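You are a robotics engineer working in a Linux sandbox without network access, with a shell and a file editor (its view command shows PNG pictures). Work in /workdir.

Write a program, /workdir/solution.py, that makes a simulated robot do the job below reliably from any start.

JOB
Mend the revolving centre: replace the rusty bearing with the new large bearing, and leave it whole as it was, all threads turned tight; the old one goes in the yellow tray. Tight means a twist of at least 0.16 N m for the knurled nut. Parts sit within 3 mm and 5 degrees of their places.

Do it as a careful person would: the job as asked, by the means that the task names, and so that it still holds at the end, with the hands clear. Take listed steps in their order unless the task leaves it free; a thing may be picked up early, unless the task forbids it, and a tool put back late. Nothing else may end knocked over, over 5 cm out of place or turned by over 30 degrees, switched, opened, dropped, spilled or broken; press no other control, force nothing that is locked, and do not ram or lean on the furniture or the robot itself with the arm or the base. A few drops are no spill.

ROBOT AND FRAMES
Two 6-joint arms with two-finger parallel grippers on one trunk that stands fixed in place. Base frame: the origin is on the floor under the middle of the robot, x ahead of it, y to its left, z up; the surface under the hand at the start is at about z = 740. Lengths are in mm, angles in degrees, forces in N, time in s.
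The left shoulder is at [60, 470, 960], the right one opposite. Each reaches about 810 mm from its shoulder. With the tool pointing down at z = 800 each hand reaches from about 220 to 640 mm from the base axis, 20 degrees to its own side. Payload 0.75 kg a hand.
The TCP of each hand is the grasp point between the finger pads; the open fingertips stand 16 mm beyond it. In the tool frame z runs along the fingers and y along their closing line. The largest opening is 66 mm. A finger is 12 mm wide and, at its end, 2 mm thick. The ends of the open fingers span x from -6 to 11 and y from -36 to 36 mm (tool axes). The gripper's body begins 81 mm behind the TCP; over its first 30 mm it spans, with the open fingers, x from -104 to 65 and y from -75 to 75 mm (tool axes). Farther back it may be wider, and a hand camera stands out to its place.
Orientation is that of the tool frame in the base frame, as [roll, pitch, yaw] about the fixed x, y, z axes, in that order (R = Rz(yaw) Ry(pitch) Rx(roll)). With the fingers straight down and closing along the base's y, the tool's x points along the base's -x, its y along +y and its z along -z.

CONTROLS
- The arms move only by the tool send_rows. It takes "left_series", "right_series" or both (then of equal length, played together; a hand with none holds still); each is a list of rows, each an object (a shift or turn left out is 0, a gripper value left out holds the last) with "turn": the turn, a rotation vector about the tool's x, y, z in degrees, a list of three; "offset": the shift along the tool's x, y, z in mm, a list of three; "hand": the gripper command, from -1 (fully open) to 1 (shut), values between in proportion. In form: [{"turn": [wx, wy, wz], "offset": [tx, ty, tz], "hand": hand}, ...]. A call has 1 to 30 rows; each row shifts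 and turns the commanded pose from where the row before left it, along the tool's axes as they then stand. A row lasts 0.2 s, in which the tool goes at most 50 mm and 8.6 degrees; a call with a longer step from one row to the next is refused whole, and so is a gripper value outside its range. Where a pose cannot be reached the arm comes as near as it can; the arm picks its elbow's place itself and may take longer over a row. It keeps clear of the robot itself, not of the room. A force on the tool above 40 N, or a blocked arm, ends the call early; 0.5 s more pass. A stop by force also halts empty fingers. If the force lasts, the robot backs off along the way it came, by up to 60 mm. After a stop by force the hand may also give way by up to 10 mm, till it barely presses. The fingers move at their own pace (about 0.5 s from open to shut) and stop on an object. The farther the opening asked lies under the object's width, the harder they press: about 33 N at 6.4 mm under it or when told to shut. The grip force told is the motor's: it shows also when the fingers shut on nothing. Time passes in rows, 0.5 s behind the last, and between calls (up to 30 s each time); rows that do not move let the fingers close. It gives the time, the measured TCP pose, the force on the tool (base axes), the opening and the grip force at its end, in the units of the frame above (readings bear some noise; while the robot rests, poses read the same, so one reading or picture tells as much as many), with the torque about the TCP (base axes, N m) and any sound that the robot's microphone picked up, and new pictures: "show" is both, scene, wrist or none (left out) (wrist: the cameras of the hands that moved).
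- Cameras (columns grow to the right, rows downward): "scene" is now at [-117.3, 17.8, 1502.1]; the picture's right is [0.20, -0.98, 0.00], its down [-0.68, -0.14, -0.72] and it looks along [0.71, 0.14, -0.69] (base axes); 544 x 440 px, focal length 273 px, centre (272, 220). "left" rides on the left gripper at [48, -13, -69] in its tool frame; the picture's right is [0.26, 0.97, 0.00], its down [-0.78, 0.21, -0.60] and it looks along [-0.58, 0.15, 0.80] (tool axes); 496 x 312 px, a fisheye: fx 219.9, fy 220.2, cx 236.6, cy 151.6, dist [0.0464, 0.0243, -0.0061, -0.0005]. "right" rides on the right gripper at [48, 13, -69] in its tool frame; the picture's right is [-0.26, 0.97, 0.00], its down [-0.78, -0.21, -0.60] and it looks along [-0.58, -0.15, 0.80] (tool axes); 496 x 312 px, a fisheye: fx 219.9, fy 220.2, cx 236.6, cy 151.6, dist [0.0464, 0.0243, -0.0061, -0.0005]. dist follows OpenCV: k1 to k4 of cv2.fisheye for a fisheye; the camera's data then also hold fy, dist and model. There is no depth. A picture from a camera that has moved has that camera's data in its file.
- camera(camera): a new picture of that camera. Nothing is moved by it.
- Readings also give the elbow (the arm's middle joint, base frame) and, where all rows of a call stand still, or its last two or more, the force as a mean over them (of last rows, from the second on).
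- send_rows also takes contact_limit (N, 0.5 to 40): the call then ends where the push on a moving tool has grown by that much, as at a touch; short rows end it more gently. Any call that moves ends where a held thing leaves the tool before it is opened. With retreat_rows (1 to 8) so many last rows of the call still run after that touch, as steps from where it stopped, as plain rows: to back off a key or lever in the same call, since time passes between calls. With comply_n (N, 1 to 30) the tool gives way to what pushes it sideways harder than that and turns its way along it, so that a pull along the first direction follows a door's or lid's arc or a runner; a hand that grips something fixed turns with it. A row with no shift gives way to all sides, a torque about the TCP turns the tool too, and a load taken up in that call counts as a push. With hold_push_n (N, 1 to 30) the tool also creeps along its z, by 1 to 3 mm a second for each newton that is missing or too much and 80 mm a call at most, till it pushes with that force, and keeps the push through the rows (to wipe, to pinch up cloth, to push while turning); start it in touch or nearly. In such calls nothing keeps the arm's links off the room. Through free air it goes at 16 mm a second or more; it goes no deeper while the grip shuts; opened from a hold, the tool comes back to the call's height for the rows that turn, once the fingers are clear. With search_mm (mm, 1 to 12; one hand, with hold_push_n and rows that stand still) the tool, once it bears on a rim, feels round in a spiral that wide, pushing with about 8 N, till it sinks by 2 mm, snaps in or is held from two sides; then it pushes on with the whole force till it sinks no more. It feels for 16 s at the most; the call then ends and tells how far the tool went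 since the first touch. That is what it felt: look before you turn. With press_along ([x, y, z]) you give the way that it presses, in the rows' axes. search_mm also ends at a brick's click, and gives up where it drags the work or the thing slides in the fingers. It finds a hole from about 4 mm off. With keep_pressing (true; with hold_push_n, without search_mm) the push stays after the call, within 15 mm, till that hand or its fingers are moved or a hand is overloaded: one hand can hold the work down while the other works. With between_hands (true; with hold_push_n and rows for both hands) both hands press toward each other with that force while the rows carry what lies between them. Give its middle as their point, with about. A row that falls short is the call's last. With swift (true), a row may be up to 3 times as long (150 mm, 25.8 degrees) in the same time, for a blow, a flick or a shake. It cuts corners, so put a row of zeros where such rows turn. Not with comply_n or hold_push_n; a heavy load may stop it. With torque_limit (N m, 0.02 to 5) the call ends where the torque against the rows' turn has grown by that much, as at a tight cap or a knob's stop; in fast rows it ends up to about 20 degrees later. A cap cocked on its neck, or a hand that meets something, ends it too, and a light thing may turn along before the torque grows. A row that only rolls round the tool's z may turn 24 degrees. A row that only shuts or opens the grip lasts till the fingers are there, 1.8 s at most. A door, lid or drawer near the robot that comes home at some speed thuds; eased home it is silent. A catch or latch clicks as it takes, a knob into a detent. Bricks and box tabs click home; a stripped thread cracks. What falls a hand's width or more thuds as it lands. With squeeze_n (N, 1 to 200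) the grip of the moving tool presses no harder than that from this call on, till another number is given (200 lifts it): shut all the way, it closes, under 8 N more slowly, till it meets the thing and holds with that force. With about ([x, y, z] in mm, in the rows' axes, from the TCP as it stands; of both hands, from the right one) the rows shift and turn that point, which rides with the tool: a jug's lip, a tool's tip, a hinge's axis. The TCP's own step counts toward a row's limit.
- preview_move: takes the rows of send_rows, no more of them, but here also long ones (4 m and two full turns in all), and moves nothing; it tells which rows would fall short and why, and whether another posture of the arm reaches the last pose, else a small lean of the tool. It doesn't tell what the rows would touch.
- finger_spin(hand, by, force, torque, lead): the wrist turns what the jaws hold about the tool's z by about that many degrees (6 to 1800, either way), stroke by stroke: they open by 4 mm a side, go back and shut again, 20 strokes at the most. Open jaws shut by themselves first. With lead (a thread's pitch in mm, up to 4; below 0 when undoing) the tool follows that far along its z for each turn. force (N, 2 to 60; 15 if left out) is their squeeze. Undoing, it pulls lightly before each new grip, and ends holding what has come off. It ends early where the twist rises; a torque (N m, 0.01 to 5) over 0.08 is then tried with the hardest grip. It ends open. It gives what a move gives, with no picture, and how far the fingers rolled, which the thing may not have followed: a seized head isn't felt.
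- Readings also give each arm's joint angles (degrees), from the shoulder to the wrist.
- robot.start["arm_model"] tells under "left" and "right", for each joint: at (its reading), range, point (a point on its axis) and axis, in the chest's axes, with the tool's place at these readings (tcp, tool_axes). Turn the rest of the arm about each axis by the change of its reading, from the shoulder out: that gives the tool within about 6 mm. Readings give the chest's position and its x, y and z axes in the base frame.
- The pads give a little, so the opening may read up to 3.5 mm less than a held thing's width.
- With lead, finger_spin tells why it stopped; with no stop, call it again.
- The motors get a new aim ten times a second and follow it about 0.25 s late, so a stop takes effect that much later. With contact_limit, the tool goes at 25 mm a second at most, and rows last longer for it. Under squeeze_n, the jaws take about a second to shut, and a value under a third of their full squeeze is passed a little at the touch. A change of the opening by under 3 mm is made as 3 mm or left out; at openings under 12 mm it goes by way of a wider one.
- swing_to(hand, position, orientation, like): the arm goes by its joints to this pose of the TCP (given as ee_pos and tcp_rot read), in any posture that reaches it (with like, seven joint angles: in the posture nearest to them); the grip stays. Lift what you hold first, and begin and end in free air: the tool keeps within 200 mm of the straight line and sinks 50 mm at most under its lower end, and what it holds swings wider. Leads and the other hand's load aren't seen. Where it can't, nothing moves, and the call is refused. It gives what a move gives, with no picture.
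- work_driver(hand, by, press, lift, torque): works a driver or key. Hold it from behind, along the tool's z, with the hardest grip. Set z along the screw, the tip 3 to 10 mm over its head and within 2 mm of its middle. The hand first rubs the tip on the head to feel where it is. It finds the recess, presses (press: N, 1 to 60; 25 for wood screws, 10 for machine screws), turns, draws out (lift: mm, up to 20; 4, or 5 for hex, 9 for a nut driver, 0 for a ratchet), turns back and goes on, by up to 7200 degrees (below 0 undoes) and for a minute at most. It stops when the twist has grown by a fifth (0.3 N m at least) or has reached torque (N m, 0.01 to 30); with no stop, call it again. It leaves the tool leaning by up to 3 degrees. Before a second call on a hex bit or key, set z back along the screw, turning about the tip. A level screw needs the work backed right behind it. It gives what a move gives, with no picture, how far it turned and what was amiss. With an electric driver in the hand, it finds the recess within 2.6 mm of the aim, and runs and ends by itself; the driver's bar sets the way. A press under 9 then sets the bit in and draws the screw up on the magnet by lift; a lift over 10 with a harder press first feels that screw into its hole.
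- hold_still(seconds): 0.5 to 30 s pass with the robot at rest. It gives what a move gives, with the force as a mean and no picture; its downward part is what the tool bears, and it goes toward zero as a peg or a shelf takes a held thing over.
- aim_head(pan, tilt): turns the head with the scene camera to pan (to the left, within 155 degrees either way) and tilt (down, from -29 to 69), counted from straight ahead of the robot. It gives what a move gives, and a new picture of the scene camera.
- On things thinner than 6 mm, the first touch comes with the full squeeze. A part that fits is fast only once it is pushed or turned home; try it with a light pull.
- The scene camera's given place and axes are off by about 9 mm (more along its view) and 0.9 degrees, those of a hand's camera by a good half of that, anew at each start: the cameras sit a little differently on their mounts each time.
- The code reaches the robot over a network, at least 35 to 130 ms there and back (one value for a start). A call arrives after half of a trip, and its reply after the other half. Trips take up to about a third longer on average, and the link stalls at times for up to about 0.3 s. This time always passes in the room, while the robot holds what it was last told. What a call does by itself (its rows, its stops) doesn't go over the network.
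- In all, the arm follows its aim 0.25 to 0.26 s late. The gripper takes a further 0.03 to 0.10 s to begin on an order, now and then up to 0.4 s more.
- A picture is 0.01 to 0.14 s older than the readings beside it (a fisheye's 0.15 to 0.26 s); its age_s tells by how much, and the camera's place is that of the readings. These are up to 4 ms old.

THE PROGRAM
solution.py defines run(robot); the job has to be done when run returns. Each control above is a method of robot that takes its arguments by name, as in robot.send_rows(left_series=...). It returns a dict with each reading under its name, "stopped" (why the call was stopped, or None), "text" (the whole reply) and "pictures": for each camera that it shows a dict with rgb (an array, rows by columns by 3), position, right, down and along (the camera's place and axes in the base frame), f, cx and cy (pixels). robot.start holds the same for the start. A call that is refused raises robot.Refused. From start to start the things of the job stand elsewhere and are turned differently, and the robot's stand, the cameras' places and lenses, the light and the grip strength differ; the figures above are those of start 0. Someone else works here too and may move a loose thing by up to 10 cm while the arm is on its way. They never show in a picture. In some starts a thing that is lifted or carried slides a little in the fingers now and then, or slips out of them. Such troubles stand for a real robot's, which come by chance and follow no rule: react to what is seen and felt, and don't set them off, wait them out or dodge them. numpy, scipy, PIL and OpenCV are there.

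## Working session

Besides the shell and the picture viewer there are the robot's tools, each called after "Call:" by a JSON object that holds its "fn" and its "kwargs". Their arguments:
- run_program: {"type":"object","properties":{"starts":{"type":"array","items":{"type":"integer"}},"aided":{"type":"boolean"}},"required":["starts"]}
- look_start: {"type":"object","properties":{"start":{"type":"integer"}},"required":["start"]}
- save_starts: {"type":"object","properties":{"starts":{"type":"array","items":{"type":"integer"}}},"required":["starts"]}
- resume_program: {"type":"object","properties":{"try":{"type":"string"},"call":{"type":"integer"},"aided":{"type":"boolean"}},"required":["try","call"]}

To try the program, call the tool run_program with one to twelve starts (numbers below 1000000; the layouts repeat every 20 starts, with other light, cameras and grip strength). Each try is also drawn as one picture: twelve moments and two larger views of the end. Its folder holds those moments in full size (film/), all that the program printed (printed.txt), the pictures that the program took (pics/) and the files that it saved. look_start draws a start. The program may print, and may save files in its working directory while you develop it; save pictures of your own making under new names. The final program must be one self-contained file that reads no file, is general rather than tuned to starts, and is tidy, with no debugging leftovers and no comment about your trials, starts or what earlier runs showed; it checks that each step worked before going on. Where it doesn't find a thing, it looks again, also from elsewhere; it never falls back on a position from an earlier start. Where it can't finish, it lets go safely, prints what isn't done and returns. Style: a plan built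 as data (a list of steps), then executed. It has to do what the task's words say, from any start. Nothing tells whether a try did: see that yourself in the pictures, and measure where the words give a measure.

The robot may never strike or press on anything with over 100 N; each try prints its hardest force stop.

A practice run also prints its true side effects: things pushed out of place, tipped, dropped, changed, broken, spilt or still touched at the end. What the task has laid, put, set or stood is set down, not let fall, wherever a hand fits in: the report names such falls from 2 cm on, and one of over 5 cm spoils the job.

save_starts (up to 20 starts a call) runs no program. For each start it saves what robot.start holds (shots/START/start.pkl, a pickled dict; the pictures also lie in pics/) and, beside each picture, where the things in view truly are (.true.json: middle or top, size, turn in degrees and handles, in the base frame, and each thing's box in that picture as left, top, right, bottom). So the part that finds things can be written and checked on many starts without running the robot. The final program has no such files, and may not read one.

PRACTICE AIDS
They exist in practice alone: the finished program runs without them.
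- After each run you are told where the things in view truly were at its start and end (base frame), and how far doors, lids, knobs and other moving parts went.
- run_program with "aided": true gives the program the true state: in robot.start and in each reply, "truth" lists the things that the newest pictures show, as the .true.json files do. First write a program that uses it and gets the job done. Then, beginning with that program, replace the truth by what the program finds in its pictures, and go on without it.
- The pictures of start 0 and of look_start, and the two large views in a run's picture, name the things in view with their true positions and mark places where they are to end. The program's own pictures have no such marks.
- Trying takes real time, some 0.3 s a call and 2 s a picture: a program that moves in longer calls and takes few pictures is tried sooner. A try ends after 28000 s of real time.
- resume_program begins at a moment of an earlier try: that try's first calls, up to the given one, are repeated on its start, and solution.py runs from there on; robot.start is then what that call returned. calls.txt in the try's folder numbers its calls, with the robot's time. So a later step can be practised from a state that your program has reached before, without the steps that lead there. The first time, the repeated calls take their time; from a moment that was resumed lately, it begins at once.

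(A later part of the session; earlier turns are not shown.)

```bash
cd /workdir; cat dev/job.py | sed -n 481,940p
```

```text
    def hinders(self, part, place):
        """Whether the part, standing there, would be in the way of taking up another."""
        places = self.bench.places
        others = {other: spot for other, spot in places.items() if other is not part}
        near = [other for other, spot in others.items() if np.linalg.norm(spot - place) < 190]
        handiest = []
        for layout in (others, {**others, part: place}):
            self.bench.places = layout
            handiest.append([next(self.carriers(other, others[other]), None) for other in near])
        self.bench.places = places
        return handiest[0] != handiest[1]

    def spot_for(self, part, *carriers):
        """A free spot that suits the carriers, and the upright working hand if the part is to be fitted, or None."""
        kept = part is not RUSTY
        carriers += (self.upright,) * kept
        for place in self.bench.free_places(part, *(arm.shoulder for arm in self.arms)):
            if (all(260 < arm.distance(place) < 565 + 3 * lean for arm, lean in carriers)
                    and all(self.heading_for(carrier, part, place, (), 15) is not None for carrier in carriers)
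                    and not (kept and self.hinders(part, place))):
                return place
        return None

    # on the table

    def pick(self, carrier, part, frame):
        """Brings the open hand over the part, checks where it is, takes it and lifts it."""
        arm, lean = carrier
        hand = inverse(grip_on(part, lean))
        self.use(arm).open_to(span_for(part))
        self.travel(arm, shifted(frame @ hand, (part.height + 8) * UP))
        frame = self.see_again(arm, part, frame)
        self.failed_grips.append(frame @ hand)
        self.go_to(arm, shifted(frame @ hand, 7 * UP), 6)
        arm.settle(frame @ hand, 1.0, 1.0)
        self.grasp(arm, part, frame, lean)
        self.searched, self.failed_grips = [], []
        say('  picked', part.name, arm.side, 'lean', lean, 'op', arm.opening, arm.hold[:3, 3])  #D
        self.go_to(arm, shifted(frame @ hand, 25 * UP), 6)

    def way_to_fallen(self, part, frame):
        """How to pick a part that rests anyhow so that it can be turned up as far as may be, or None."""
        frames = [frame] + [frame @ part.resting(180)] * part.reversible
        frames = [each @ level_frame(AXIS, 0, np.degrees(np.arctan2(each[2, 1], each[2, 0])) + spin)
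                  for each in frames for spin in range(0, 360, 10)]
        frames.sort(key=lambda each: abs(each[2, 1]))
        for leans in (range(0, 51, 10), (90, 80, 100, 70, 110, 60, 120, 140, 130), (180, 165, 150)):
            for margin, lean, arm in itertools.product((10, 5, 1.5), leans, self.arms):
                hand = inverse(grip_on(part, lean))
                each = next((each for each in frames
                             if arm.reaches(each @ hand, 2) and self.fits(arm, part, each @ hand, margin)), None)
                if each is not None and self.spot_for(part, (arm, lean)) is not None:
                    return (arm, lean), part, each
        return None

    def take(self, part, suits):
        """Picks the part up with the handiest carrier that suits, and returns that carrier, or None."""
        def suitable():
            return filter(suits, self.carriers(part, self.bench.places[part]))

        looked = []
        for _ in self.arms:
            arm = next((arm for arm, _ in suitable() if arm not in looked), None if looked else self.busy)
            if arm is None:
                break
            foot = self.find(arm, part)
            looked.append(arm)
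            carrier = next((carrier for carrier in suitable() if carrier[0] is arm), None)
            if carrier:
                self.pick(carrier, part, level_frame(foot, foot[2], self.heading_for(carrier, part, foot[:2])))
                return carrier
        return None

    def fetch(self, part):
        """Takes a part from the table, upright in the working hand, if need be by way of a better spot."""
        for _ in range(3):
            carrier = self.take(part, lambda way: way == self.upright or self.spot_for(part, way) is not None)
            if carrier == self.upright:
                return
            if carrier:
                self.park()
        raise Trouble(f"no hand gets at the {part.name}")

    def set_down(self, arm, place, level, heading):
        part = arm.held
        self.travel(arm, self.holding(arm, place, level + 20, heading))
        self.see_held(arm, self.look(arm))
        for depth in (4, 8):
            self.go_to(arm, self.holding(arm, place, level - depth, heading), 3)
            height = self.foot(arm)[2] - level - laid(part, arm.lean)[2, 3]
            if height > 3 - depth and not 2 < height < 6:
                break
        say('  down', part.name, self.foot(arm), level, depth, arm.force.round(0))  #D
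        if height > 6:
            self.bench.block(place)
            raise Trouble(f"something is in the way of the {part.name}")
        self.release(arm)
        self.go_to(arm, shifted(arm.where, (part.height + 10) * UP), 7)

    def park(self, *onward):
        """Stands the held part on a free spot, from which the onward carriers can take it."""
        arm = self.busy
        part, carrier = arm.held, (arm, arm.lean)
        for attempt in range(5):
            place = self.spot_for(part, carrier, *onward)
            if place is None:
                break
            strays = self.strays(arm, place, 0, PlanView.wooden)
            if len(strays) > 12 and attempt < 3:
                self.bench.block(strays.mean(0))
                continue
            heading = self.heading_for(carrier, part, place)
            if heading is not None and self.bench.heights(place, part.radius + 25) == 0:
                return self.set_down(arm, place, 0, heading)
        raise Trouble(f"there is no free spot for the {part.name}")

    def tray_heading(self, carrier, part):
        return self.heading_for(carrier, part, self.bench.tray[:2, 3], ["tray"])

    def stuck_in_tray(self, part):
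        """Whether the part has fallen into the tray, where no hand gets at it to set it down anew."""
        places = self.bench.places
        if part not in places or not self.bench.in_tray(places[part], 0):
            return False
        self.find_tray(self.busy)
        frame = self.search(self.busy, part)
        return self.bench.in_tray(places[part], -10) and self.way_to_fallen(part, frame) is None

    def lay_in_tray(self, arm, heading):
        part = arm.held
        self.set_down(arm, self.bench.tray[:2, 3], TRAY_FLOOR, heading)
        place = self.bench.places[part]
        picture = self.find_tray(arm)
        view = PlanView(picture, arm.camera(), place, 200, TRAY_FLOOR + part.height, 1.0, self.screens(arm))
        misfit, _ = view.best(view.rings(part.top) + ~self.bench.in_tray(view.grid, -15))
        say('  in tray %.2f' % misfit, _, truth(part, self.bench))  #D
        if misfit > 0.55:
            raise Trouble(f"the {part.name} is not seen in the tray")
        del self.bench.places[part]

    # on the spindle

    def at_axis(self, height, swerve=0.0, place=AXIS):
        """The working hand's pose that puts the held part on the spindle's axis."""
        return self.holding(self.worker, place, height, self.worker.outward(AXIS) + swerve)

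    def check_spindle(self, part, swerve=0.0):
        """Looks down the spindle, notes how high the part sits on it, and returns whether it is seen there."""
        arm = self.use(self.worker)
        self.travel(arm, pose(OVER_SPINDLE * UP, hand_axes(arm.outward(AXIS) + swerve)))
        picture = self.look(arm)
        if not self.see_stand(arm, picture):
            arm.calibrated = False
            raise Trouble("the stand is not where it was")
        height = self.see_on_spindle(arm, picture, part)
        if height is not None:
            self.bench.stack[part] = part.seat if height < part.seat + 2.5 else height
            self.bench.places.pop(part, None)
        return height is not None

    def straddle(self, part, swerve=0.0):
        """Brings the open fingers round a part on the spindle, and returns the part's frame."""
        arm = self.use(self.worker)
        arm.open_to(span_for(part))
        self.check_spindle(part, swerve)
        frame = level_frame(AXIS, self.bench.stack[part], arm.outward(AXIS) + swerve)
        goal = frame @ inverse(grip_on(part))
        self.go_to(arm, shifted(goal, 6 * UP), 8)
        arm.settle(goal)
        return frame

    def twist(self, start, end, place=AXIS):
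        """Slides the held part from one height to another while turning it to and fro."""
        arm = self.worker
        arm.follow([self.at_axis(start + (end - start) * row / 12, 20 * (abs((row - 3) % 12 - 6) - 3), place)
                    for row in range(1, 13)], swift=True)
        say('    twist %.1f->%.1f' % (start, end), np.round(place, 1), self.foot(arm), arm.force.round(0), arm.opening)  #D
        self.check_grip(arm)
        return self.foot(arm)[2]

    def work_up(self):
        """Twists the held part up and off the spindle."""
        arm = self.worker
        aim = height = self.foot(arm)[2]
        for _ in range(20):
            if height > arm.held.entry - 1:
                return self.go_to(arm, self.at_axis(SPINDLE_TOP + 15), 4)
            start, aim = aim, height + 14
            height = self.twist(start, aim)
        raise Trouble(f"the {arm.held.name} is stuck on the spindle")

    def line_up(self):
        """Brings the held part onto the spindle's axis, just over its first close fit."""
        arm = self.worker
        part = arm.held
        self.travel(arm, self.at_axis(SPINDLE_TOP + 18))
        picture = self.look(arm)
        if not self.see_held(arm, picture):
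            raise Trouble(f"the {part.name} has shifted in the fingers")
        self.see_stand(arm, picture)
        arm.settle(self.at_axis(SPINDLE_TOP + 4), 1.0, 3.0)
        if part.entry < SPINDLE_TOP:
            self.go_to(arm, self.at_axis(part.entry), 3, shake=1.0)
        arm.settle(self.at_axis(part.entry), 0.6, 2.0)

    def work_down(self, press):
        """Twists the held part down the spindle, feeling round where it meets a shoulder.

        With press it is twisted onto its seat, else it is only lowered the last bit.
        """
        arm = self.worker
        part = arm.held
        lowest = part.seat + (-9 if press else 7)
        aim = height = self.foot(arm)[2]
        stalls = 0
        while height > part.seat + (14 if not press else 2 if stalls else -0.3):
            guided = height < part.entry - 9
            if stalls == (3 if guided and part not in BEARINGS else 9):
                raise Trouble(f"the {part.name} does not go down")
            start, aim = aim, max(height - (10 if guided else 6) - min(stalls, 3), lowest)
            before, height = height, self.twist(start, aim, AXIS if guided or stalls < 2 else round_about(stalls))
            stalls = stalls + 1 if before - height < 0.7 else 0
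        if not press:
            self.go_to(arm, self.at_axis(part.seat + 2), 2)
            say('    sunk', self.foot(arm), arm.force.round(0), arm.opening)  #D

    # the nut

    def grip_nut(self, swerve):
        """Rolls the open hand to one side, takes the nut there, and returns the height of its foot."""
        arm = self.worker
        for _ in range(3):
            if arm.held:
                self.release(arm)
            frame = level_frame(AXIS, self.bench.stack[NUT], arm.outward(AXIS) + swerve)
            goal = frame @ inverse(grip_on(NUT))
            arm.roll((arm.posture(goal)[5] - arm.aim[5]) * arm.roll_sign)
            off = apply(goal, arm.pivot) - apply(arm.where, arm.pivot)
            if np.hypot(*off[:2]) > 1.5 or abs(off[2]) > 1.8:
                arm.settle(goal)
            self.grasp(arm, NUT, frame)
            if self.see_held(arm, self.look(arm)):
                return self.foot(arm)[2]
        raise Trouble("the nut sits badly in the fingers")

    def turn_nut(self, angle, pace=24.0, **options):
        """Turns the held nut clockwise, and returns whether the turn was stopped."""
        arm = self.worker
        stopped = arm.roll(angle, pace, **options)["stopped"]
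        say('    turn %.0f' % angle, self.foot(arm), arm.opening, arm.force.round(0), 'M', arm.moment[2], 'j6 %.1f' % arm.joints[5], bool(stopped))  #D
        self.check_grip(arm)
        return bool(stopped)

    def nut_lifts(self):
        """Pulls a little harder each time, till the held nut follows or is felt to be fast."""
        arm = self.worker
        start = arm.where
        for rise in (4, 7, 10, 13):
            self.go_to(arm, shifted(start, rise * UP), 3)
            say('    pull', self.foot(arm), arm.force.round(0))  #D
            if self.foot(arm)[2] > THREAD_START + 2.5:
                return True
            if arm.force[2] < -7:
                break
        return False

    def unscrew(self):
        arm = self.worker
        self.straddle(NUT, -STROKE / 2)
        for _ in range(18):
            height = self.grip_nut(-STROKE / 2)
            self.turn_nut(-STROKE)
            if height > THREAD_START - 2.5 and self.nut_lifts():
                return self.go_to(arm, shifted(arm.where, (SPINDLE_TOP + 15 - self.foot(arm)[2]) * UP), 4)
        raise Trouble("the nut does not come off")

    def start_nut(self):
        """Lowers the held nut over the spindle's end onto the start of the thread."""
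        arm = self.worker
        for attempt in range(8):
            place = round_about(attempt) if attempt else AXIS
            if attempt:
                arm.settle(self.at_axis(NUT.entry, place=place), 0.6, 2.0)
            self.go_to(arm, self.at_axis(THREAD_START - 3, place=place), 1.2, shake=1.0)
            say('    start', self.foot(arm), arm.force.round(0), arm.opening)  #D
            if self.foot(arm)[2] < THREAD_START + 2.5:
                return
        raise Trouble("the nut does not go onto the spindle")

    def tighten(self):
        """Turns the nut on in small steps, and returns whether it has become tight within this stroke."""
        arm = self.worker
        twists = []
        while arm.joints[5] * arm.roll_sign < STROKE / 2 + 30:
            self.turn_nut(4, 4)
            twists.append(abs(arm.moment[2]))
            if twists[-1] > AT_STOP or sum(twist > TIGHT for twist in twists) == 4:
                return True
        return False

    def screw_down(self):
        arm = self.worker
        for _ in range(18):
            height = self.grip_nut(STROKE / 2)
            self.go_to(arm, shifted(arm.where, -(4 if height > THREAD_START - 2 else 1) * UP), 2)
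            if self.turn_nut(STROKE, 24 if height > NUT.seat + 2.5 else 8, torque_limit=0.15) and self.tighten():
                return
        raise Trouble("the nut does not get tight")

    # steps

    def survey(self):
        for arm in self.arms:
            self.rest(arm)
        pan, tilt = next(self.glances)
        self.robot.aim_head(pan=pan, tilt=tilt)
        self.bench = Bench(self.overlook())
        for arm in self.arms:
            arm.expect(self.bench.frame)
        self.choose_worker()
        if self.arms[1].distance(AXIS) < self.worker.distance(AXIS) + 30:
            self.use(self.arms[1])
            self.choose_worker()

    def take_off(self, part):
        if part is NUT:
            return self.unscrew()
        self.grasp(self.worker, part, self.straddle(part))
        say('  grasp', part.name, self.worker.opening, self.worker.hold[:3, 3])  #D
        self.work_up()

    def remove(self, part):
        if part in self.bench.stack:
            self.take_off(part)
            self.park()

    def discard(self, part):
        if part in self.bench.stack:
            arm, _ = next(self.carriers(part, self.bench.tray[:2, 3], ["tray"]), self.upright)
            self.find_tray(self.use(arm))
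            self.take_off(part)
        elif self.stuck_in_tray(part):
            print(f"the {part.name} has slipped into the tray and stays where it fell")
            del self.bench.places[part]
            return
        for _ in range(4):
            if not self.busy.held and not self.take(part, lambda way: self.tray_heading(way, part) is not None):
                self.fetch(part)
            arm = self.busy
            carrier = arm, arm.lean
            if (self.tray_heading(carrier, part) is not None
                    and len(self.strays(arm, self.bench.tray[:2, 3], TRAY_FLOOR, PlanView.yellow)) > 40):
                self.find_tray(arm)
            heading = self.tray_heading(carrier, part)
            if heading is not None:
                return self.lay_in_tray(arm, heading)
            onward = (way for way in self.carriers(part, self.bench.tray[:2, 3], ["tray"])
                      if self.spot_for(part, carrier, way) is not None)
            self.park(next(onward, carrier))
        raise Trouble("the tray is out of reach")

    def mount(self, part):
        arm, stack = self.worker, self.bench.stack
        if part not in stack:
            self.fetch(part)
            self.line_up()
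            self.work_down(press=part in BEARINGS)
            self.release(arm)
        if self.check_spindle(part) and stack[part] == part.seat:
            return
        self.grasp(arm, part, self.straddle(part))
        self.work_down(press=True)
        self.release(arm)
        self.check_spindle(part)
        if stack[part] > part.seat + 4:
            raise Trouble(f"the {part.name} is not home")

    def fasten(self):
        if NUT in self.bench.stack:
            self.straddle(NUT, STROKE / 2)
        else:
            self.fetch(NUT)
            self.line_up()
            self.start_nut()
        self.screw_down()
        self.release(self.worker)
        self.check_spindle(NUT)
        if self.bench.stack[NUT] > NUT.seat + 2.5:
            raise Trouble("the nut is not home")

    def withdraw(self):
        if self.busy:
            self.rest(self.busy)

    def recover(self):
        """Empties the hand safely, and finds out where a lost part has got to."""
        arm = self.busy
        if arm is None:
            return
        self.check_grip(arm)
        if arm.held and self.on_spindle(arm):
            if self.foot(arm)[2] < (THREAD_START + 2.5 if arm.held is NUT else arm.held.entry - 12):
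                self.release(arm)
            else:
                self.work_up()
        if arm.held:
            return self.park()
        self.open_clear(arm)
        part, self.lost = self.lost, None
        if part and not (np.linalg.norm(self.bench.places[part]) < 40 and self.check_spindle(part)):
            self.find(self.busy, part)


PLAN = [
    ("find the centre, the new bearing and the tray", Job.survey),
    ("unscrew the knurled nut", Job.remove, NUT),
    ("take off the flanged collar", Job.remove, COLLAR),
    ("take off the cone head", Job.remove, CONE),
    ("take off the small bearing", Job.remove, SMALL),
    ("take off the brass spacer", Job.remove, SPACER),
    ("put the rusty bearing in the tray", Job.discard, RUSTY),
    ("fit the new large bearing", Job.mount, LARGE),
    ("put back the brass spacer", Job.mount, SPACER),
    ("put back the small bearing", Job.mount, SMALL),
    ("put back the cone head", Job.mount, CONE),
    ("put back the flanged collar", Job.mount, COLLAR),
    ("screw the knurled nut tight", Job.fasten),
]


def worked(job, action, *things):
    try:
        action(job, *things)
        return True
    except (Trouble, job.robot.Refused, np.linalg.LinAlgError) as trouble:
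        print(f"{action.__name__}: {trouble}")
        say('TROUBLE', action.__name__, trouble)  #D
        return False


def carry_out(job, action, *things):
    """Tries a step till it has worked, and leaves the hands empty after each try that has not."""
    for _ in range(ATTEMPTS):
        if worked(job, action, *things):
            return True
        for _ in range(3):
            if worked(job, Job.recover):
                break
    return False


def run(robot):
    job = Job(robot)
    for number, (title, *step) in enumerate(PLAN):
        if checkpoint(job, number, title): continue  #D
        if not carry_out(job, *step):
            print("not done:", "; ".join(title for title, *_ in PLAN[number:]))
            break
    carry_out(job, Job.withdraw)
    say('END t%.0f' % robot.clock)  #D
```

```bash
cd /workdir; wc runs/041_start272/log.txt; grep -n 'STEP' runs/041_start272/log.txt | tail -20; tail -90 runs/041_start272/log.txt | cut -c1-220
```

```text
  410  4273 23947 runs/041_start272/log.txt
1:STEP 0 find the centre, the new bearing and the tray call 0 t0 cpu0 
6:STEP 1 unscrew the knurled nut call 16 t22 cpu1 [ 0.  -1.1 -0.6  0.   0.   0. ]
59:STEP 2 take off the flanged collar call 119 t173 cpu3 [-0.  -1.1 -0.7  0.1  0.  -0.1]
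74:STEP 3 knock call 140 t213 cpu4 [ 0.  -1.2 -0.7  0.   0.   0. ]
103:STEP 4 stand call 184 t296 cpu7 [ 0.  -1.2 -0.1  0.2 -0.   0. ]
252:STEP 5 knock call 357 t647 cpu46 [ 0.  -1.  -0.5 -0.1  0.3  0.1]
270:STEP 6 stand call 382 t694 cpu47 [ 0.  -1.1 -0.3 -0.2  0.2  0.1]
296:STEP 7 take off the cone head call 414 t755 cpu51 [-0.1 -1.2 -0.3  0.2  0.1 -0.1]
312:STEP 8 knock call 440 t814 cpu52 [-0.  -1.1 -0.7  0.2  0.1  0. ]
328:STEP 9 stand call 463 t861 cpu57 [-0.  -1.1 -0.4 -0.   0.1 -0.1]
361:STEP 10 take off the small bearing call 497 t927 cpu68 [-0.  -1.  -0.7  0.   0.3 -0.1]
  picked cone head left lean 50 op 53.6 [13.3  0.  19.9]
   v71 call 456 t848
    strays 0 302
   v72 call 459 t852
    held 0.59 [-2.   1.2  2.8  0.2 -0.6  0. ] truth [-45. 136.  24.] t89 est [-58.6 145.6  48.4] hold [-1.   1.2 -2.8]
  down cone head [-60.5 146.1  27.5] 0 4 [ 5. -3.  4.]
KNOCKED cone head 90
STEP 9 stand call 463 t861 cpu57 [-0.  -1.1 -0.4 -0.   0.1 -0.1]
   v73 call 466 t865
    scan cone head 0.42 0.23 [-33.9 156.   -0. ] [-45. 142.   3.] t90
    scan cone head 0.41 0.01 [ 69.8 134.5  -0. ] [-45. 142.   3.] t90
    changes [-124.   16.]2.0e [-100.   80.]2.2e [-52. 152.]1.5 [-20. 152.]1.4 [72. 16.]2.6e [132.  36.]3.1e
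    search cone head [-52. 152.] [-45. 142.   3.] t90
   v74 call 471 t875
    scan flanged collar 0.25 0.83 [-139.4   18.2   -0.1] [-137.   13.    0.] t0
    scan flanged collar 0.40 0.30 [-131.7   37.     0.2] [-137.   13.    0.] t0
    scan knurled nut 0.19 0.79 [-102.    83.2   -0.1] [-103.   79.    0.] t0
    scan cone head 0.40 0.10 [-42.9 174.3   0. ] [-45. 142.   3.] t90
    scan cone head 0.30 0.18 [-124.8   57.9    0. ] [-45. 142.   3.] t90
    blob cone head 0.47 [-40. 138.]
   v75 call 474 t878
    scan cone head 0.42 0.14 [-38.5 168.4  -0. ] [-45. 142.   3.] t90
    scan cone head 0.41 0.01 [ 72.  127.1  -0. ] [-45. 142.   3.] t90
    blob cone head 0.45 [-42. 140.]
    anyhow cone head 0.40 least 0.42 beat 0.00 fill 0.62 [-39.7 144.7   2.9] t89 [-45. 142.   3.] t90
   v76 call 478 t886
    again cone head 0.47 [ 0.2 -0.3  4.   0.6  0.5  0. ] [-36.1 142.8   2.6] [-45. 142.   3.] t90
    settle [ 0.6 -0.4  0.2] 1
  picked cone head left lean 50 op 53.3 [12.9  0.  19.1]
   v77 call 485 t899
    strays 0 317
   v78 call 488 t907
    held 0.70 [-1.7  1.3 -0.2  0.2  1.  -0. ] truth [-41. 130.  24.] t2 est [-36.4 137.2  22.2] hold [ 0.8  1.3 -1.4]
  down cone head [-35.8 136.2  -1.4] 0 8 [-2.  0.  0.]
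   v79 call 497 t927
    scan flanged collar 0.29 0.31 [-30.2 130.8  -0. ] [-137.   13.    0.] t0
    scan cone head 0.20 0.37 [-37.6 131.5   0. ] [-41. 130.   0.] t0
    scan cone head 0.41 0.01 [ 65.8 176.1  -0. ] [-41. 130.   0.] t0
    anyhow cone head 0.37 least 0.42 beat 0.42 fill 0.16 [-37.6 131.5   0.1] t0 [-41. 130.   0.] t0
STOOD cone head [-41. 130.   0.] t0
STEP 10 take off the small bearing call 497 t927 cpu68 [-0.  -1.  -0.7  0.   0.3 -0.1]
   v80 call 501 t936
    on spindle small bearing 0.79 0.24 [-0.1  0.5 92.7] [ 0.   0.  92.5] t0
    settle [ 0.1 -0.8  0.5] 2
  grasp small bearing 30.6 [ 1.2  0.  16.7]
    twist 92.6->106.6 [0. 0.] [ -1.   -0.3 100.1] [ 4. -3. -3.] 30.2
    twist 106.6->114.1 [0. 0.] [ -1.   -0.6 105.4] [ 3. -3. -4.] 30.2
    twist 114.1->119.4 [0. 0.] [ -1.   -0.6 112.2] [ 4. -2. -4.] 30.2
    twist 119.4->126.2 [0. 0.] [ -2.2  -0.4 120.8] [-2.  2. -1.] 30.2
    twist 126.2->134.8 [0. 0.] [ -1.7  -0.1 129. ] [-1.  1. -7.] 9.4
    GRIP small bearing 9.4 [ -1.7  -0.1 129. ]
TROUBLE remove the small bearing has left the fingers
   v81 call 515 t966
    on spindle small bearing 0.61 0.28 [ -0.1   1.4 117. ] [  0.    1.  116.5] t12
   v82 call 519 t969
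    on spindle small bearing 0.61 0.28 [ -0.1   1.3 117.2] [  0.    1.  116.5] t12
    settle [0.7 0.3 0.5] 2
    MISS small bearing 18.7 [  0.    1.  116.5] t12
TROUBLE remove the fingers missed the small bearing
   v83 call 529 t987
    on spindle small bearing 0.60 0.30 [  0.1   1.3 117.2] [  0.    1.  116.5] t12
    settle [-0.1  0.6  0.4] 1
    MISS small bearing 18.7 [  0.    1.  116.5] t12
TROUBLE remove the fingers missed the small bearing
   v84 call 538 t1003
    on spindle small bearing 0.42 0.55 [ -0.1  -0.4 112.1] [  0.    1.  116.5] t13
    settle [ 0.  -0.5 -0.5] 1
    MISS small bearing 18.7 [  0.    1.  116.5] t13
TROUBLE remove the fingers missed the small bearing
   v85 call 547 t1018
    on spindle small bearing 0.42 0.55 [ -0.2  -0.4 112.3] [  0.    1.  116.5] t13
    settle [-0.1 -0.2  0.3] 1
    MISS small bearing 18.4 [  0.    1.  116.5] t13
TROUBLE remove the fingers missed the small bearing
   v86 call 556 t1034
    on spindle small bearing 0.42 0.55 [ -0.1  -0.2 112.3] [  0.    1.  116.5] t14
    settle [0.3 0.4 0.1] 1
    MISS small bearing 18.4 [  0.    1.  116.5] t14
TROUBLE remove the fingers missed the small bearing
   v87 call 565 t1049
    on spindle small bearing 0.43 0.56 [ -0.2  -0.3 112.3] [  0.    1.  116.5] t14
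    settle [-0.2 -0.2 -0.3] 1
    MISS small bearing 18.4 [  0.    1.  116.5] t14
TROUBLE remove the fingers missed the small bearing
   v88 call 574 t1065
    on spindle small bearing 0.43 0.56 [  0.   -0.3 112.1] [  0.    1.  116.5] t14
    settle [ 0.5 -0.1 -0.4] 1
    MISS small bearing 18.4 [  0.    1.  116.5] t14
TROUBLE remove the fingers missed the small bearing
END t1082
```

```bash
cd /workdir; cat dev/mont.py; python3 dev/mont.py /tmp/m.png runs/041_start272/v080.jpg runs/041_start272/v081.jpg runs/041_start272/v083.jpg runs/041_start272/v085.jpg; ls runs/041_start272/film; sed -n 510,535p runs/041_start272/calls.txt | cut -c1-250
```

```text
import sys
from PIL import Image, ImageDraw
def mont(files,out,cols=2,scale=1.0,rot=0,crop=None):
    ims=[]
    for f in files:
        m=Image.open(f).convert('RGB')
        if crop: m=m.crop(crop)
        if rot: m=m.rotate(rot,expand=True)
        m=m.resize((int(m.width*scale),int(m.height*scale)),Image.BICUBIC)
        ImageDraw.Draw(m).text((4,4),'/'.join(f.split('/')[-3::2]),fill=(255,255,0))
        ims.append(m)
    w=max(m.width for m in ims);h=max(m.height for m in ims)
    rows=(len(ims)+cols-1)//cols
    W=Image.new('RGB',(w*cols,h*rows))
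    for i,m in enumerate(ims): W.paste(m,((i%cols)*w,(i//cols)*h))
    W.save(out)
if __name__=='__main__':
    import argparse
    a=argparse.ArgumentParser();a.add_argument('files',nargs='+');a.add_argument('-o',default='/workdir/pics/m.png');a.add_argument('-c',type=int,default=2);a.add_argument('-s',type=float,default=1);a.add_argument('-r',type=int,default=0);a.add_argument('--crop',type=int,nargs=4)
    a=a.parse_args();mont(a.files,a.o,a.c,a.s,a.r,a.crop)
00_0s.png
01_40s.png
02_74s.png
03_123s.png
04_202s.png
05_287s.png
06_436s.png
07_554s.png
08_650s.png
09_783s.png
10_917s.png
11_1083s.png
510 962.1 s send_rows
511 962.8 s send_rows
512 963.8 s send_rows
513 965.1 s send_rows
514 965.9 s send_rows
515 966.0 s camera
516 967.0 s send_rows
517 968.1 s send_rows
518 968.9 s send_rows
519 968.9 s camera
520 971.5 s send_rows
521 973.7 s send_rows
522 976.1 s send_rows
523 981.6 s send_rows
524 982.4 s send_rows
525 983.3 s send_rows
526 984.1 s send_rows
527 986.2 s send_rows
528 986.9 s send_rows
529 987.0 s camera
530 989.5 s send_rows
531 991.7 s send_rows
532 997.2 s send_rows
533 998.0 s send_rows
534 999.0 s send_rows
535 999.7 s send_rowsTraceback (most recent call last):
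  File "/workdir/dev/mont.py", line 20, in <module>
    a=a.parse_args();mont(a.files,a.o,a.c,a.s,a.r,a.crop)
                     ~~~~^^^^^^^^^^^^^^^^^^^^^^^^^^^^^^^^
  File "/workdir/dev/mont.py", line 6, in mont
    m=Image.open(f).convert('RGB')
      ~~~~~~~~~~^^^
    fp = builtins.open(filename, "rb")
FileNotFoundError: [Errno 2] No such file or directory: '/tmp/m.png'
```

```bash
cd /workdir; sed -n 1,420p dev/core.py
```

```text
"""Mends a revolving centre: takes it apart, swaps the rusty bearing for the new one and builds it up again.

The head's camera gives a rough layout. Edge models of the stand, the fingers and the parts, fitted to the
hands' pictures, give the fine places and calibrate each arm. PLAN, at the end, lists the steps.
Lengths are in mm, angles in degrees, forces in N and twists in N m.
"""

import functools
import itertools

import cv2
import numpy as np
from scipy.spatial import ConvexHull
from scipy.spatial.transform import Rotation

UP = np.array([0.0, 0.0, 1.0])


class Trouble(Exception):
    """A step did not work."""


# ---------------------------------------------------------------- geometry

def turn(vector):
    """Rotation matrix of a rotation vector in degrees."""
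    return cv2.Rodrigues(np.radians(np.asarray(vector, float)))[0]


def turn_of(matrix):
    return Rotation.from_matrix(matrix).as_rotvec(degrees=True)


def pose(position=(0, 0, 0), axes=None):
    result = np.eye(4)
    result[:3, 3] = position
    if axes is not None:
        result[:3, :3] = axes
    return result


def inverse(frame):
    return pose(-frame[:3, :3].T @ frame[:3, 3], frame[:3, :3].T)


def apply(frame, points):
    return np.asarray(points, float) @ frame[:3, :3].T + frame[:3, 3]


def nudge(step):
    """Frame of a six-vector: shift in mm, then turn in degrees."""
    return pose(step[:3], turn(step[3:6]))


def step_of(frame):
    return np.r_[frame[:3, 3], turn_of(frame[:3, :3])]


def gap(goal, now):
    """Shift and turn from one pose to another, in the axes they are given in."""
    return np.r_[goal[:3, 3] - now[:3, 3], turn_of(goal[:3, :3] @ now[:3, :3].T)]


def shifted(frame, by):
    return pose(frame[:3, 3] + by, frame[:3, :3])


def slope(function, at, size=1e-3):
    base = function(at)
    return base, np.array([(function(at + size * e) - base) / size for e in np.eye(len(at))]).T


def hand_axes(heading, lean=0.0):
    """Fingers down, the camera looking towards heading, the tips leaning that way."""
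    return turn([0, 0, heading]) @ turn([0, -lean, 0]) @ np.diag([-1.0, 1.0, -1.0])


def eased(move, pace):
    """Shares of a move, one a row, that begin and end slowly."""
    count = int(np.ceil(1.3 * max(np.linalg.norm(move[:3]) / pace, np.linalg.norm(move[3:]) / 6.5, 0.1)))
    shares = (np.arange(count) + 1) / count
    return shares - 0.6 * np.sin(2 * np.pi * shares) / (2 * np.pi)


def tilt_of(frame):
    return 90 - elevation(frame[:3, 2])


def elevation(vector):
    return np.degrees(np.arctan2(vector[2], np.hypot(vector[0], vector[1])))


# ---------------------------------------------------------------- pictures

class Picture:
    def __init__(self, data):
        self.rgb = data["rgb"]
        self.smooth = cv2.GaussianBlur(self.rgb.astype(np.float32), (0, 0), 0.7)
        self.focal = np.array([data["f"], data.get("fy", data["f"])])
        self.centre = np.array([data["cx"], data["cy"]])
        self.dist = data.get("dist")
        self.size = np.array(self.rgb.shape[1::-1])
        axes = np.c_[data["right"], data["down"], data["along"]]
        self.frame = pose(data["position"], Rotation.from_matrix(axes).as_matrix())

    def _stretch(self, angle):
        k, s = self.dist, angle * angle
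        return 1 + s * (k[0] + s * (k[1] + s * (k[2] + s * k[3])))

    def project(self, points):
        """Pixels of points given in the camera's frame."""
        if self.dist is None:
            return points[..., :2] / np.maximum(points[..., 2:], 1) * self.focal + self.centre
        off = np.hypot(points[..., 0], points[..., 1]) + 1e-9
        angle = np.minimum(np.arctan2(off, points[..., 2]), 1.6)
        scale = angle * self._stretch(angle) / off
        return points[..., :2] * scale[..., None] * self.focal + self.centre

    def inside(self, pixels, margin=4):
        framed = np.all((pixels > margin) & (pixels < self.size - 1 - margin), -1)
        if self.dist is None:
            return framed
        return framed & (np.linalg.norm(pixels - self.centre, axis=-1) < 245)

    def sample(self, pixels, image=None):
        x, y = pixels[..., 0].astype(np.float32), pixels[..., 1].astype(np.float32)
        return cv2.remap(self.smooth if image is None else image, x, y, cv2.INTER_LINEAR,
                         borderMode=cv2.BORDER_REPLICATE)


# ---------------------------------------------------------------- edge models

ANY, BLUE, DARK = 0, 1, 2


def segment(start, end, count, kind=ANY):
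    """Edge samples as rows of point, direction and kind."""
    start, end = np.array(start, float), np.array(end, float)
    share = ((np.arange(count) + 0.5) / count)[:, None]
    along = np.tile((end - start) / np.linalg.norm(end - start), (count, 1))
    return np.c_[start + share * (end - start), along, np.full(count, kind)]


def circle(radius, height, count, kind=ANY):
    angle = (np.arange(count) + 0.5) * 2 * np.pi / count
    x, y, zero = np.cos(angle), np.sin(angle), np.zeros(count)
    return np.c_[radius * x, radius * y, zero + height, -y, x, zero, zero + kind]


def limbs(low, high, eye, count):
    """The two outlines of a cylinder or cone between two (radius, height) points."""
    taper = (high[0] - low[0]) / (high[1] - low[1])
    cosine = (low[0] + taper * (eye[2] - low[1])) / (np.hypot(eye[0], eye[1]) + 1e-9)
    if abs(cosine) > 0.95:
        return np.zeros((0, 7))
    edges = []
    for side in (1, -1):
        angle = np.arctan2(eye[1], eye[0]) + side * np.arccos(cosine)
        out = np.array([np.cos(angle), np.sin(angle)])
        edges.append(segment(np.r_[low[0] * out, low[1]], np.r_[high[0] * out, high[1]], count))
    return np.vstack(edges)


class Turned:
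    """A body of revolution: its outer profile as (radius, height) from the foot up, and its bore."""

    def __init__(self, profile, bore=0.0, rings=(), outlined=True):
        self.profile = np.array(profile, float)
        self.bore = bore
        self.rings = rings
        self.outlined = outlined
        self.radius = self.profile[:, 0].max()
        self.height = self.profile[-1, 1]

    def edges(self, eye):
        found = [np.zeros((0, 7))]
        for radius, height in self.rings:
            found.append(circle(radius, height, int(12 + 2.2 * radius)))
        for low, high in zip(self.profile[:-1], self.profile[1:]):
            if self.outlined and high[1] - low[1] > 3:
                found.append(limbs(low, high, eye, int((high[1] - low[1]) / 2.5)))
        return np.vstack(found)

    def hides(self, points, eye, grow):
        levels = self.profile[:, 1] + 1e-6 * np.arange(len(self.profile))
        heights = np.linspace(levels[0] - grow, levels[-1] + grow, int(levels[-1] - levels[0]) + 3)
        radii = np.interp(heights, levels, self.profile[:, 0]) + grow
        ray = eye - points
        rise = np.where(np.abs(ray[:, 2]) < 1e-3, 1e-3, ray[:, 2])
        share = (heights - points[:, 2:]) / rise[:, None]
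        off = np.hypot(points[:, :1] + share * ray[:, :1], points[:, 1:2] + share * ray[:, 1:2])
        hit = ((off < radii) & (off > self.bore - grow) & (share > 0) & (share < 1)).any(1)
        share = -(points[:, :2] * ray[:, :2]).sum(1) / ((ray[:, :2] ** 2).sum(1) + 1e-9)
        near = points + np.clip(share, 0, 1)[:, None] * ray
        wall = np.interp(near[:, 2], heights, radii, left=-1, right=-1)
        return hit | ((np.hypot(near[:, 0], near[:, 1]) < wall) & (share > 0) & (share < 1))


class Plate:
    """The stand's blue plate with its four bolts and its label."""
    HALF = (40.2, 60.2)
    BOLT = (26.2, 46.5)
    TOP = 11.1

    def edges(self, eye):
        found = []
        for out in np.array([[1, 0], [0, 1], [-1, 0], [0, -1]]):
            side = np.array([-out[1], out[0]])
            half, length = np.abs(out) @ self.HALF, np.abs(side) @ self.HALF - 4
            facing = eye[:2] @ out > half
            height = 1.2 if facing else 8.8
            edge = segment(np.r_[out * half - side * length, height],
                           np.r_[out * half + side * length, height], int(0.7 * length), BLUE)
            if out[0] == -1:
                edge = edge[np.abs(np.abs(edge[:, 1]) - 40.5) > 4.5]
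                if facing:
                    edge[np.abs(edge[:, 1]) < 40, 2] = 8.3
            found.append(edge)
        angle = np.radians(60 * np.arange(7))
        for bolt in np.array([[1, 1], [1, -1], [-1, 1], [-1, -1]]) * self.BOLT:
            corners = bolt + 5.78 * np.c_[np.cos(angle), np.sin(angle)]
            for a, b in zip(corners[:-1], corners[1:]):
                middle = (a + b) / 2
                height = self.TOP if (eye[:2] - middle) @ (middle - bolt) > 0 else 14.4
                found.append(segment(np.r_[b, height], np.r_[a, height], 3, BLUE))
        return np.vstack(found)

    def hides(self, points, eye, grow):
        return np.zeros(len(points), bool)


class Fingers:
    """Both fingers at one opening, in the tool's frame."""
    BLADE = ConvexHull([(-1.2, 0, 16), (8.6, 0, 16), (8.6, 2.2, 16), (-1.2, 2.2, 16), (-29, 7.5, -60),
                        (20, 5.6, -40), (20, 27, -40), (-29, 27, -60), (15, 8, -64)]).equations
    KNUCKLE = ConvexHull([(x, y, z) for y in (6, 36) for x, z in
                          ((20, -39), (26.5, -45), (28, -51), (25, -58), (25, -81), (-20, -81))]).equations

    def __init__(self, opening):
        self.half = opening / 2

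    def edges(self, eye):
        found = []
        for side in (1, -1):
            for start, end, count in (((7.5, 0, 16), (0, 0, 16), 10),
                                      ((-1.85, 0.23, 14), (-19.2, 5, -34), 36),
                                      ((13.73, 13.5, -10), (8.95, 3.1, 14), 24)):
                ends = (np.array([start, end]) + [0, self.half, 0]) * [1, side, 1]
                found.append(segment(*ends[::side], count, DARK))
        return np.vstack(found)

    def hides(self, points, eye, grow):
        hit = np.zeros(len(points), bool)
        for side in (1, -1):
            start = points * [1, side, 1] - [0, self.half, 0]
            ray = eye * [1, side, 1] - [0, self.half, 0] - start
            for faces in (self.BLADE, self.KNUCKLE):
                outside = start @ faces[:, :3].T + faces[:, 3] - grow
                closing = ray @ faces[:, :3].T
                share = -outside / np.where(np.abs(closing) < 1e-9, 1e-9, closing)
                enter = np.maximum(np.where(closing < 0, share, 0).max(1), 0)
                hit |= enter < np.minimum(np.where(closing >= 0, share, 1).min(1), 1)
        return hit


# ---------------------------------------------------------------- fitting models to a picture

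class Fit:
    """Moves a group of bodies as one until their edges lie on those of a picture.

    bodies are (shape, frame in the group); screens are (shape, frame in the camera) that hide them.
    """

    def __init__(self, picture, bodies, screens=()):
        self.picture, self.bodies, self.screens = picture, bodies, screens

    def visible(self, frame):
        eye = inverse(frame)[:3, 3]
        found = []
        for shape, place in self.bodies:
            edges = shape.edges(apply(inverse(place), eye))
            if isinstance(shape, Turned):
                edges = edges[~shape.hides(edges[:, :3], apply(inverse(place), eye), -0.35)]
            edges[:, :3], edges[:, 3:6] = apply(place, edges[:, :3]), edges[:, 3:6] @ place[:3, :3].T
            for other, spot in self.bodies:
                if other is not shape and len(edges):
                    back = inverse(spot)
                    grow = 1.2 if isinstance(shape, Plate) else -0.2
                    edges = edges[~other.hides(apply(back, edges[:, :3]), apply(back, eye), grow)]
            found.append(edges)
        edges = np.vstack(found)
        points = apply(frame, edges[:, :3])
        seen = self.picture.inside(self.picture.project(points))
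        for shape, place in self.screens:
            back = inverse(place)
            seen &= ~shape.hides(apply(back, points), back[:3, 3], 1.0)
        return edges[seen]

    def pixels(self, frame, edges):
        spots = self.picture.project(apply(frame, edges[:, :3]))
        along = self.picture.project(apply(frame, edges[:, :3] + 0.3 * edges[:, 3:6])) - spots
        along /= np.linalg.norm(along, axis=1)[:, None] + 1e-9
        return spots, along

    def contrast(self, spots, along, kinds, reach):
        """Edge strength across each sample, by half pixels."""
        across = along[:, ::-1] * [-1, 1]
        steps = np.arange(-reach - 1.5, reach + 1.6, 0.5)
        line = spots[:, None] + steps[None, :, None] * across[:, None]
        colour = sum(self.picture.sample(line + side * along[:, None]) for side in (-1, 0, 1)) / 3
        change = (colour[:, 4:] + colour[:, 3:-1] - colour[:, 1:-3] - colour[:, :-4]) / 3
        strength = np.select([kinds[:, None] == BLUE, kinds[:, None] == DARK],
                             [change[..., 0] - change[..., 2], change.mean(2)],
                             0.6 * np.linalg.norm(change, axis=2))
        return steps[2:-2], np.maximum(strength, 0), across

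    def match(self, frame, edges, reach):
        spots, along = self.pixels(frame, edges)
        steps, strength, across = self.contrast(spots, along, edges[:, 6], reach)
        middle = strength[:, 1:-1]
        peak = (middle >= strength[:, :-2]) & (middle > strength[:, 2:])
        merit = peak * np.sqrt(middle) * np.exp(-0.5 * (steps[1:-1] / (0.7 * reach)) ** 2)
        rows, best = np.arange(len(edges)), merit.argmax(1) + 1
        a, b, c = (strength[rows, best + k] for k in (-1, 0, 1))
        offset = steps[best] + 0.25 * np.clip((a - c) / np.minimum(a - 2 * b + c, -1e-6), -1, 1)
        weight = np.clip((b - 1.5) / 6, 0, 1) * (merit.max(1) > 0)
        return spots + offset[:, None] * across, across, weight

    def refine(self, prior, spread, step, reaches):
        """Step from the prior pose, its information, and the weight and share of matched samples."""
        stiffness = np.linalg.inv(spread)
        for reach in reaches:
            edges = self.visible(prior @ nudge(step))
            if len(edges) < 12:
                return step, np.zeros((6, 6)), 0.0, 0.0
            targets, across, weight = self.match(prior @ nudge(step), edges, reach)

            def miss(x):
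                spots = self.picture.project(apply(prior @ nudge(x), edges[:, :3]))
                return ((spots - targets) * across).sum(1)

            error, jacobian = slope(miss, step)
            for _ in range(4):
                trust = weight / (1 + (error / (0.25 * reach + 0.2)) ** 2) ** 2 / max(1, reach / 3) ** 2
                information = jacobian.T @ (jacobian * trust[:, None])
                change = np.linalg.solve(information + stiffness,
                                         jacobian.T @ (trust * error) + stiffness @ step)
                step, error = step - change, error - jacobian @ change
        close = np.exp(-0.5 * (error / 0.8) ** 2)
        return step, information, float((close * weight).sum()), float((close * np.sqrt(weight)).mean())

    def solve(self, prior, spread, tries=0):
        """Best fit from the prior and from further guesses scattered over its spread."""
        edges = self.visible(prior)
        if len(edges) < 12:
            return Found(prior, np.zeros(6), np.zeros((6, 6)), 0.0, 0.0)
        guesses = [np.zeros(6)]
        if tries:
            guesses += self.scatter(prior, spread, edges, tries)
        results = [self.refine(prior, spread, guess, (6, 4, 3)) for guess in guesses]
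        stiffness = np.linalg.inv(spread)
        step = max(results, key=lambda r: r[2] - 0.5 * r[0] @ stiffness @ r[0])[0]
        return Found(prior, *self.refine(prior, spread, step, (2.5, 2)))

    def scatter(self, prior, spread, edges, keep):
        """The steps out of many random ones whose edges lie best on the blurred picture's."""
        edges = edges[::len(edges) // 150 + 1]
        spots, along = self.pixels(prior, edges)
        across = along[:, ::-1] * [-1, 1]
        _, jacobian = slope(lambda x: self.picture.project(apply(prior @ nudge(x), edges[:, :3])).ravel(),
                            np.zeros(6))
        random = np.random.default_rng(0)
        root = np.linalg.cholesky(spread)
        steps = random.normal(size=(4000, 6)) @ root.T * 1.2
        for blur, shrink in ((2.5, 0.25), (1.5, 0.08), (1.0, 0)):
            image = cv2.GaussianBlur(self.picture.smooth, (0, 0), blur)
            moved = spots + (steps @ jacobian.T).reshape(len(steps), -1, 2)
            change = (self.picture.sample(moved + blur * across, image)
                      - self.picture.sample(moved - blur * across, image))
            strength = np.select([edges[:, 6] == BLUE, edges[:, 6] == DARK],
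                                 [change[..., 0] - change[..., 2], change.mean(2)],
                                 0.4 * np.linalg.norm(change, axis=2))
            order = np.argsort(-np.clip(strength, -25, 25).mean(1))
            if shrink:
                steps = np.repeat(steps[order[:40]], 50, 0)
                steps += random.normal(size=steps.shape) @ root.T * shrink
        chosen = []
        for index in order:
            if all(np.abs(jacobian @ (steps[index] - other)).max() > 3 for other in chosen):
                chosen.append(steps[index])
            if len(chosen) == keep:
                break
        return chosen


class Found:
    def __init__(self, prior, step, information, weight, share):
        self.frame = prior @ nudge(step)
        self.step, self.information, self.weight, self.share = step, information, weight, share


def spread_of(*sigmas):
    return np.diag(np.square(np.array(sigmas, float)))


# ---------------------------------------------------------------- one arm

JOINTS = [0, 1, 3, 4, 5, 6]
STAND, ZERO, MOUNT, LOCAL = slice(0, 6), slice(6, 12), slice(12, 18), slice(18, 24)
STIFFNESS = np.array([7.0, 5.6, 3.7, 3.0, 3.0, 1.0])
BAND = np.array([0.35, 0.75, 0.55, 0.15, 0.25, 0.4])
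SHAKE = np.array([0.35, 0.75, 0.6, 0.25, -0.45, 0.0])
RUN_UP = np.array([1.2, -2.8])
PLAY = np.array([[5, 5], [1.5, 1.5], [18, 5], [100, 100], [31, 12], [8, 8]])
LOCAL_SPREAD = spread_of(0.4, 0.4, 0.6, 0.12, 0.12, 0.15)
TRUNK_FRONT, TRUNK_TOP = 168.0, 833.0


@functools.lru_cache
def hand_points(arm, opening):
```

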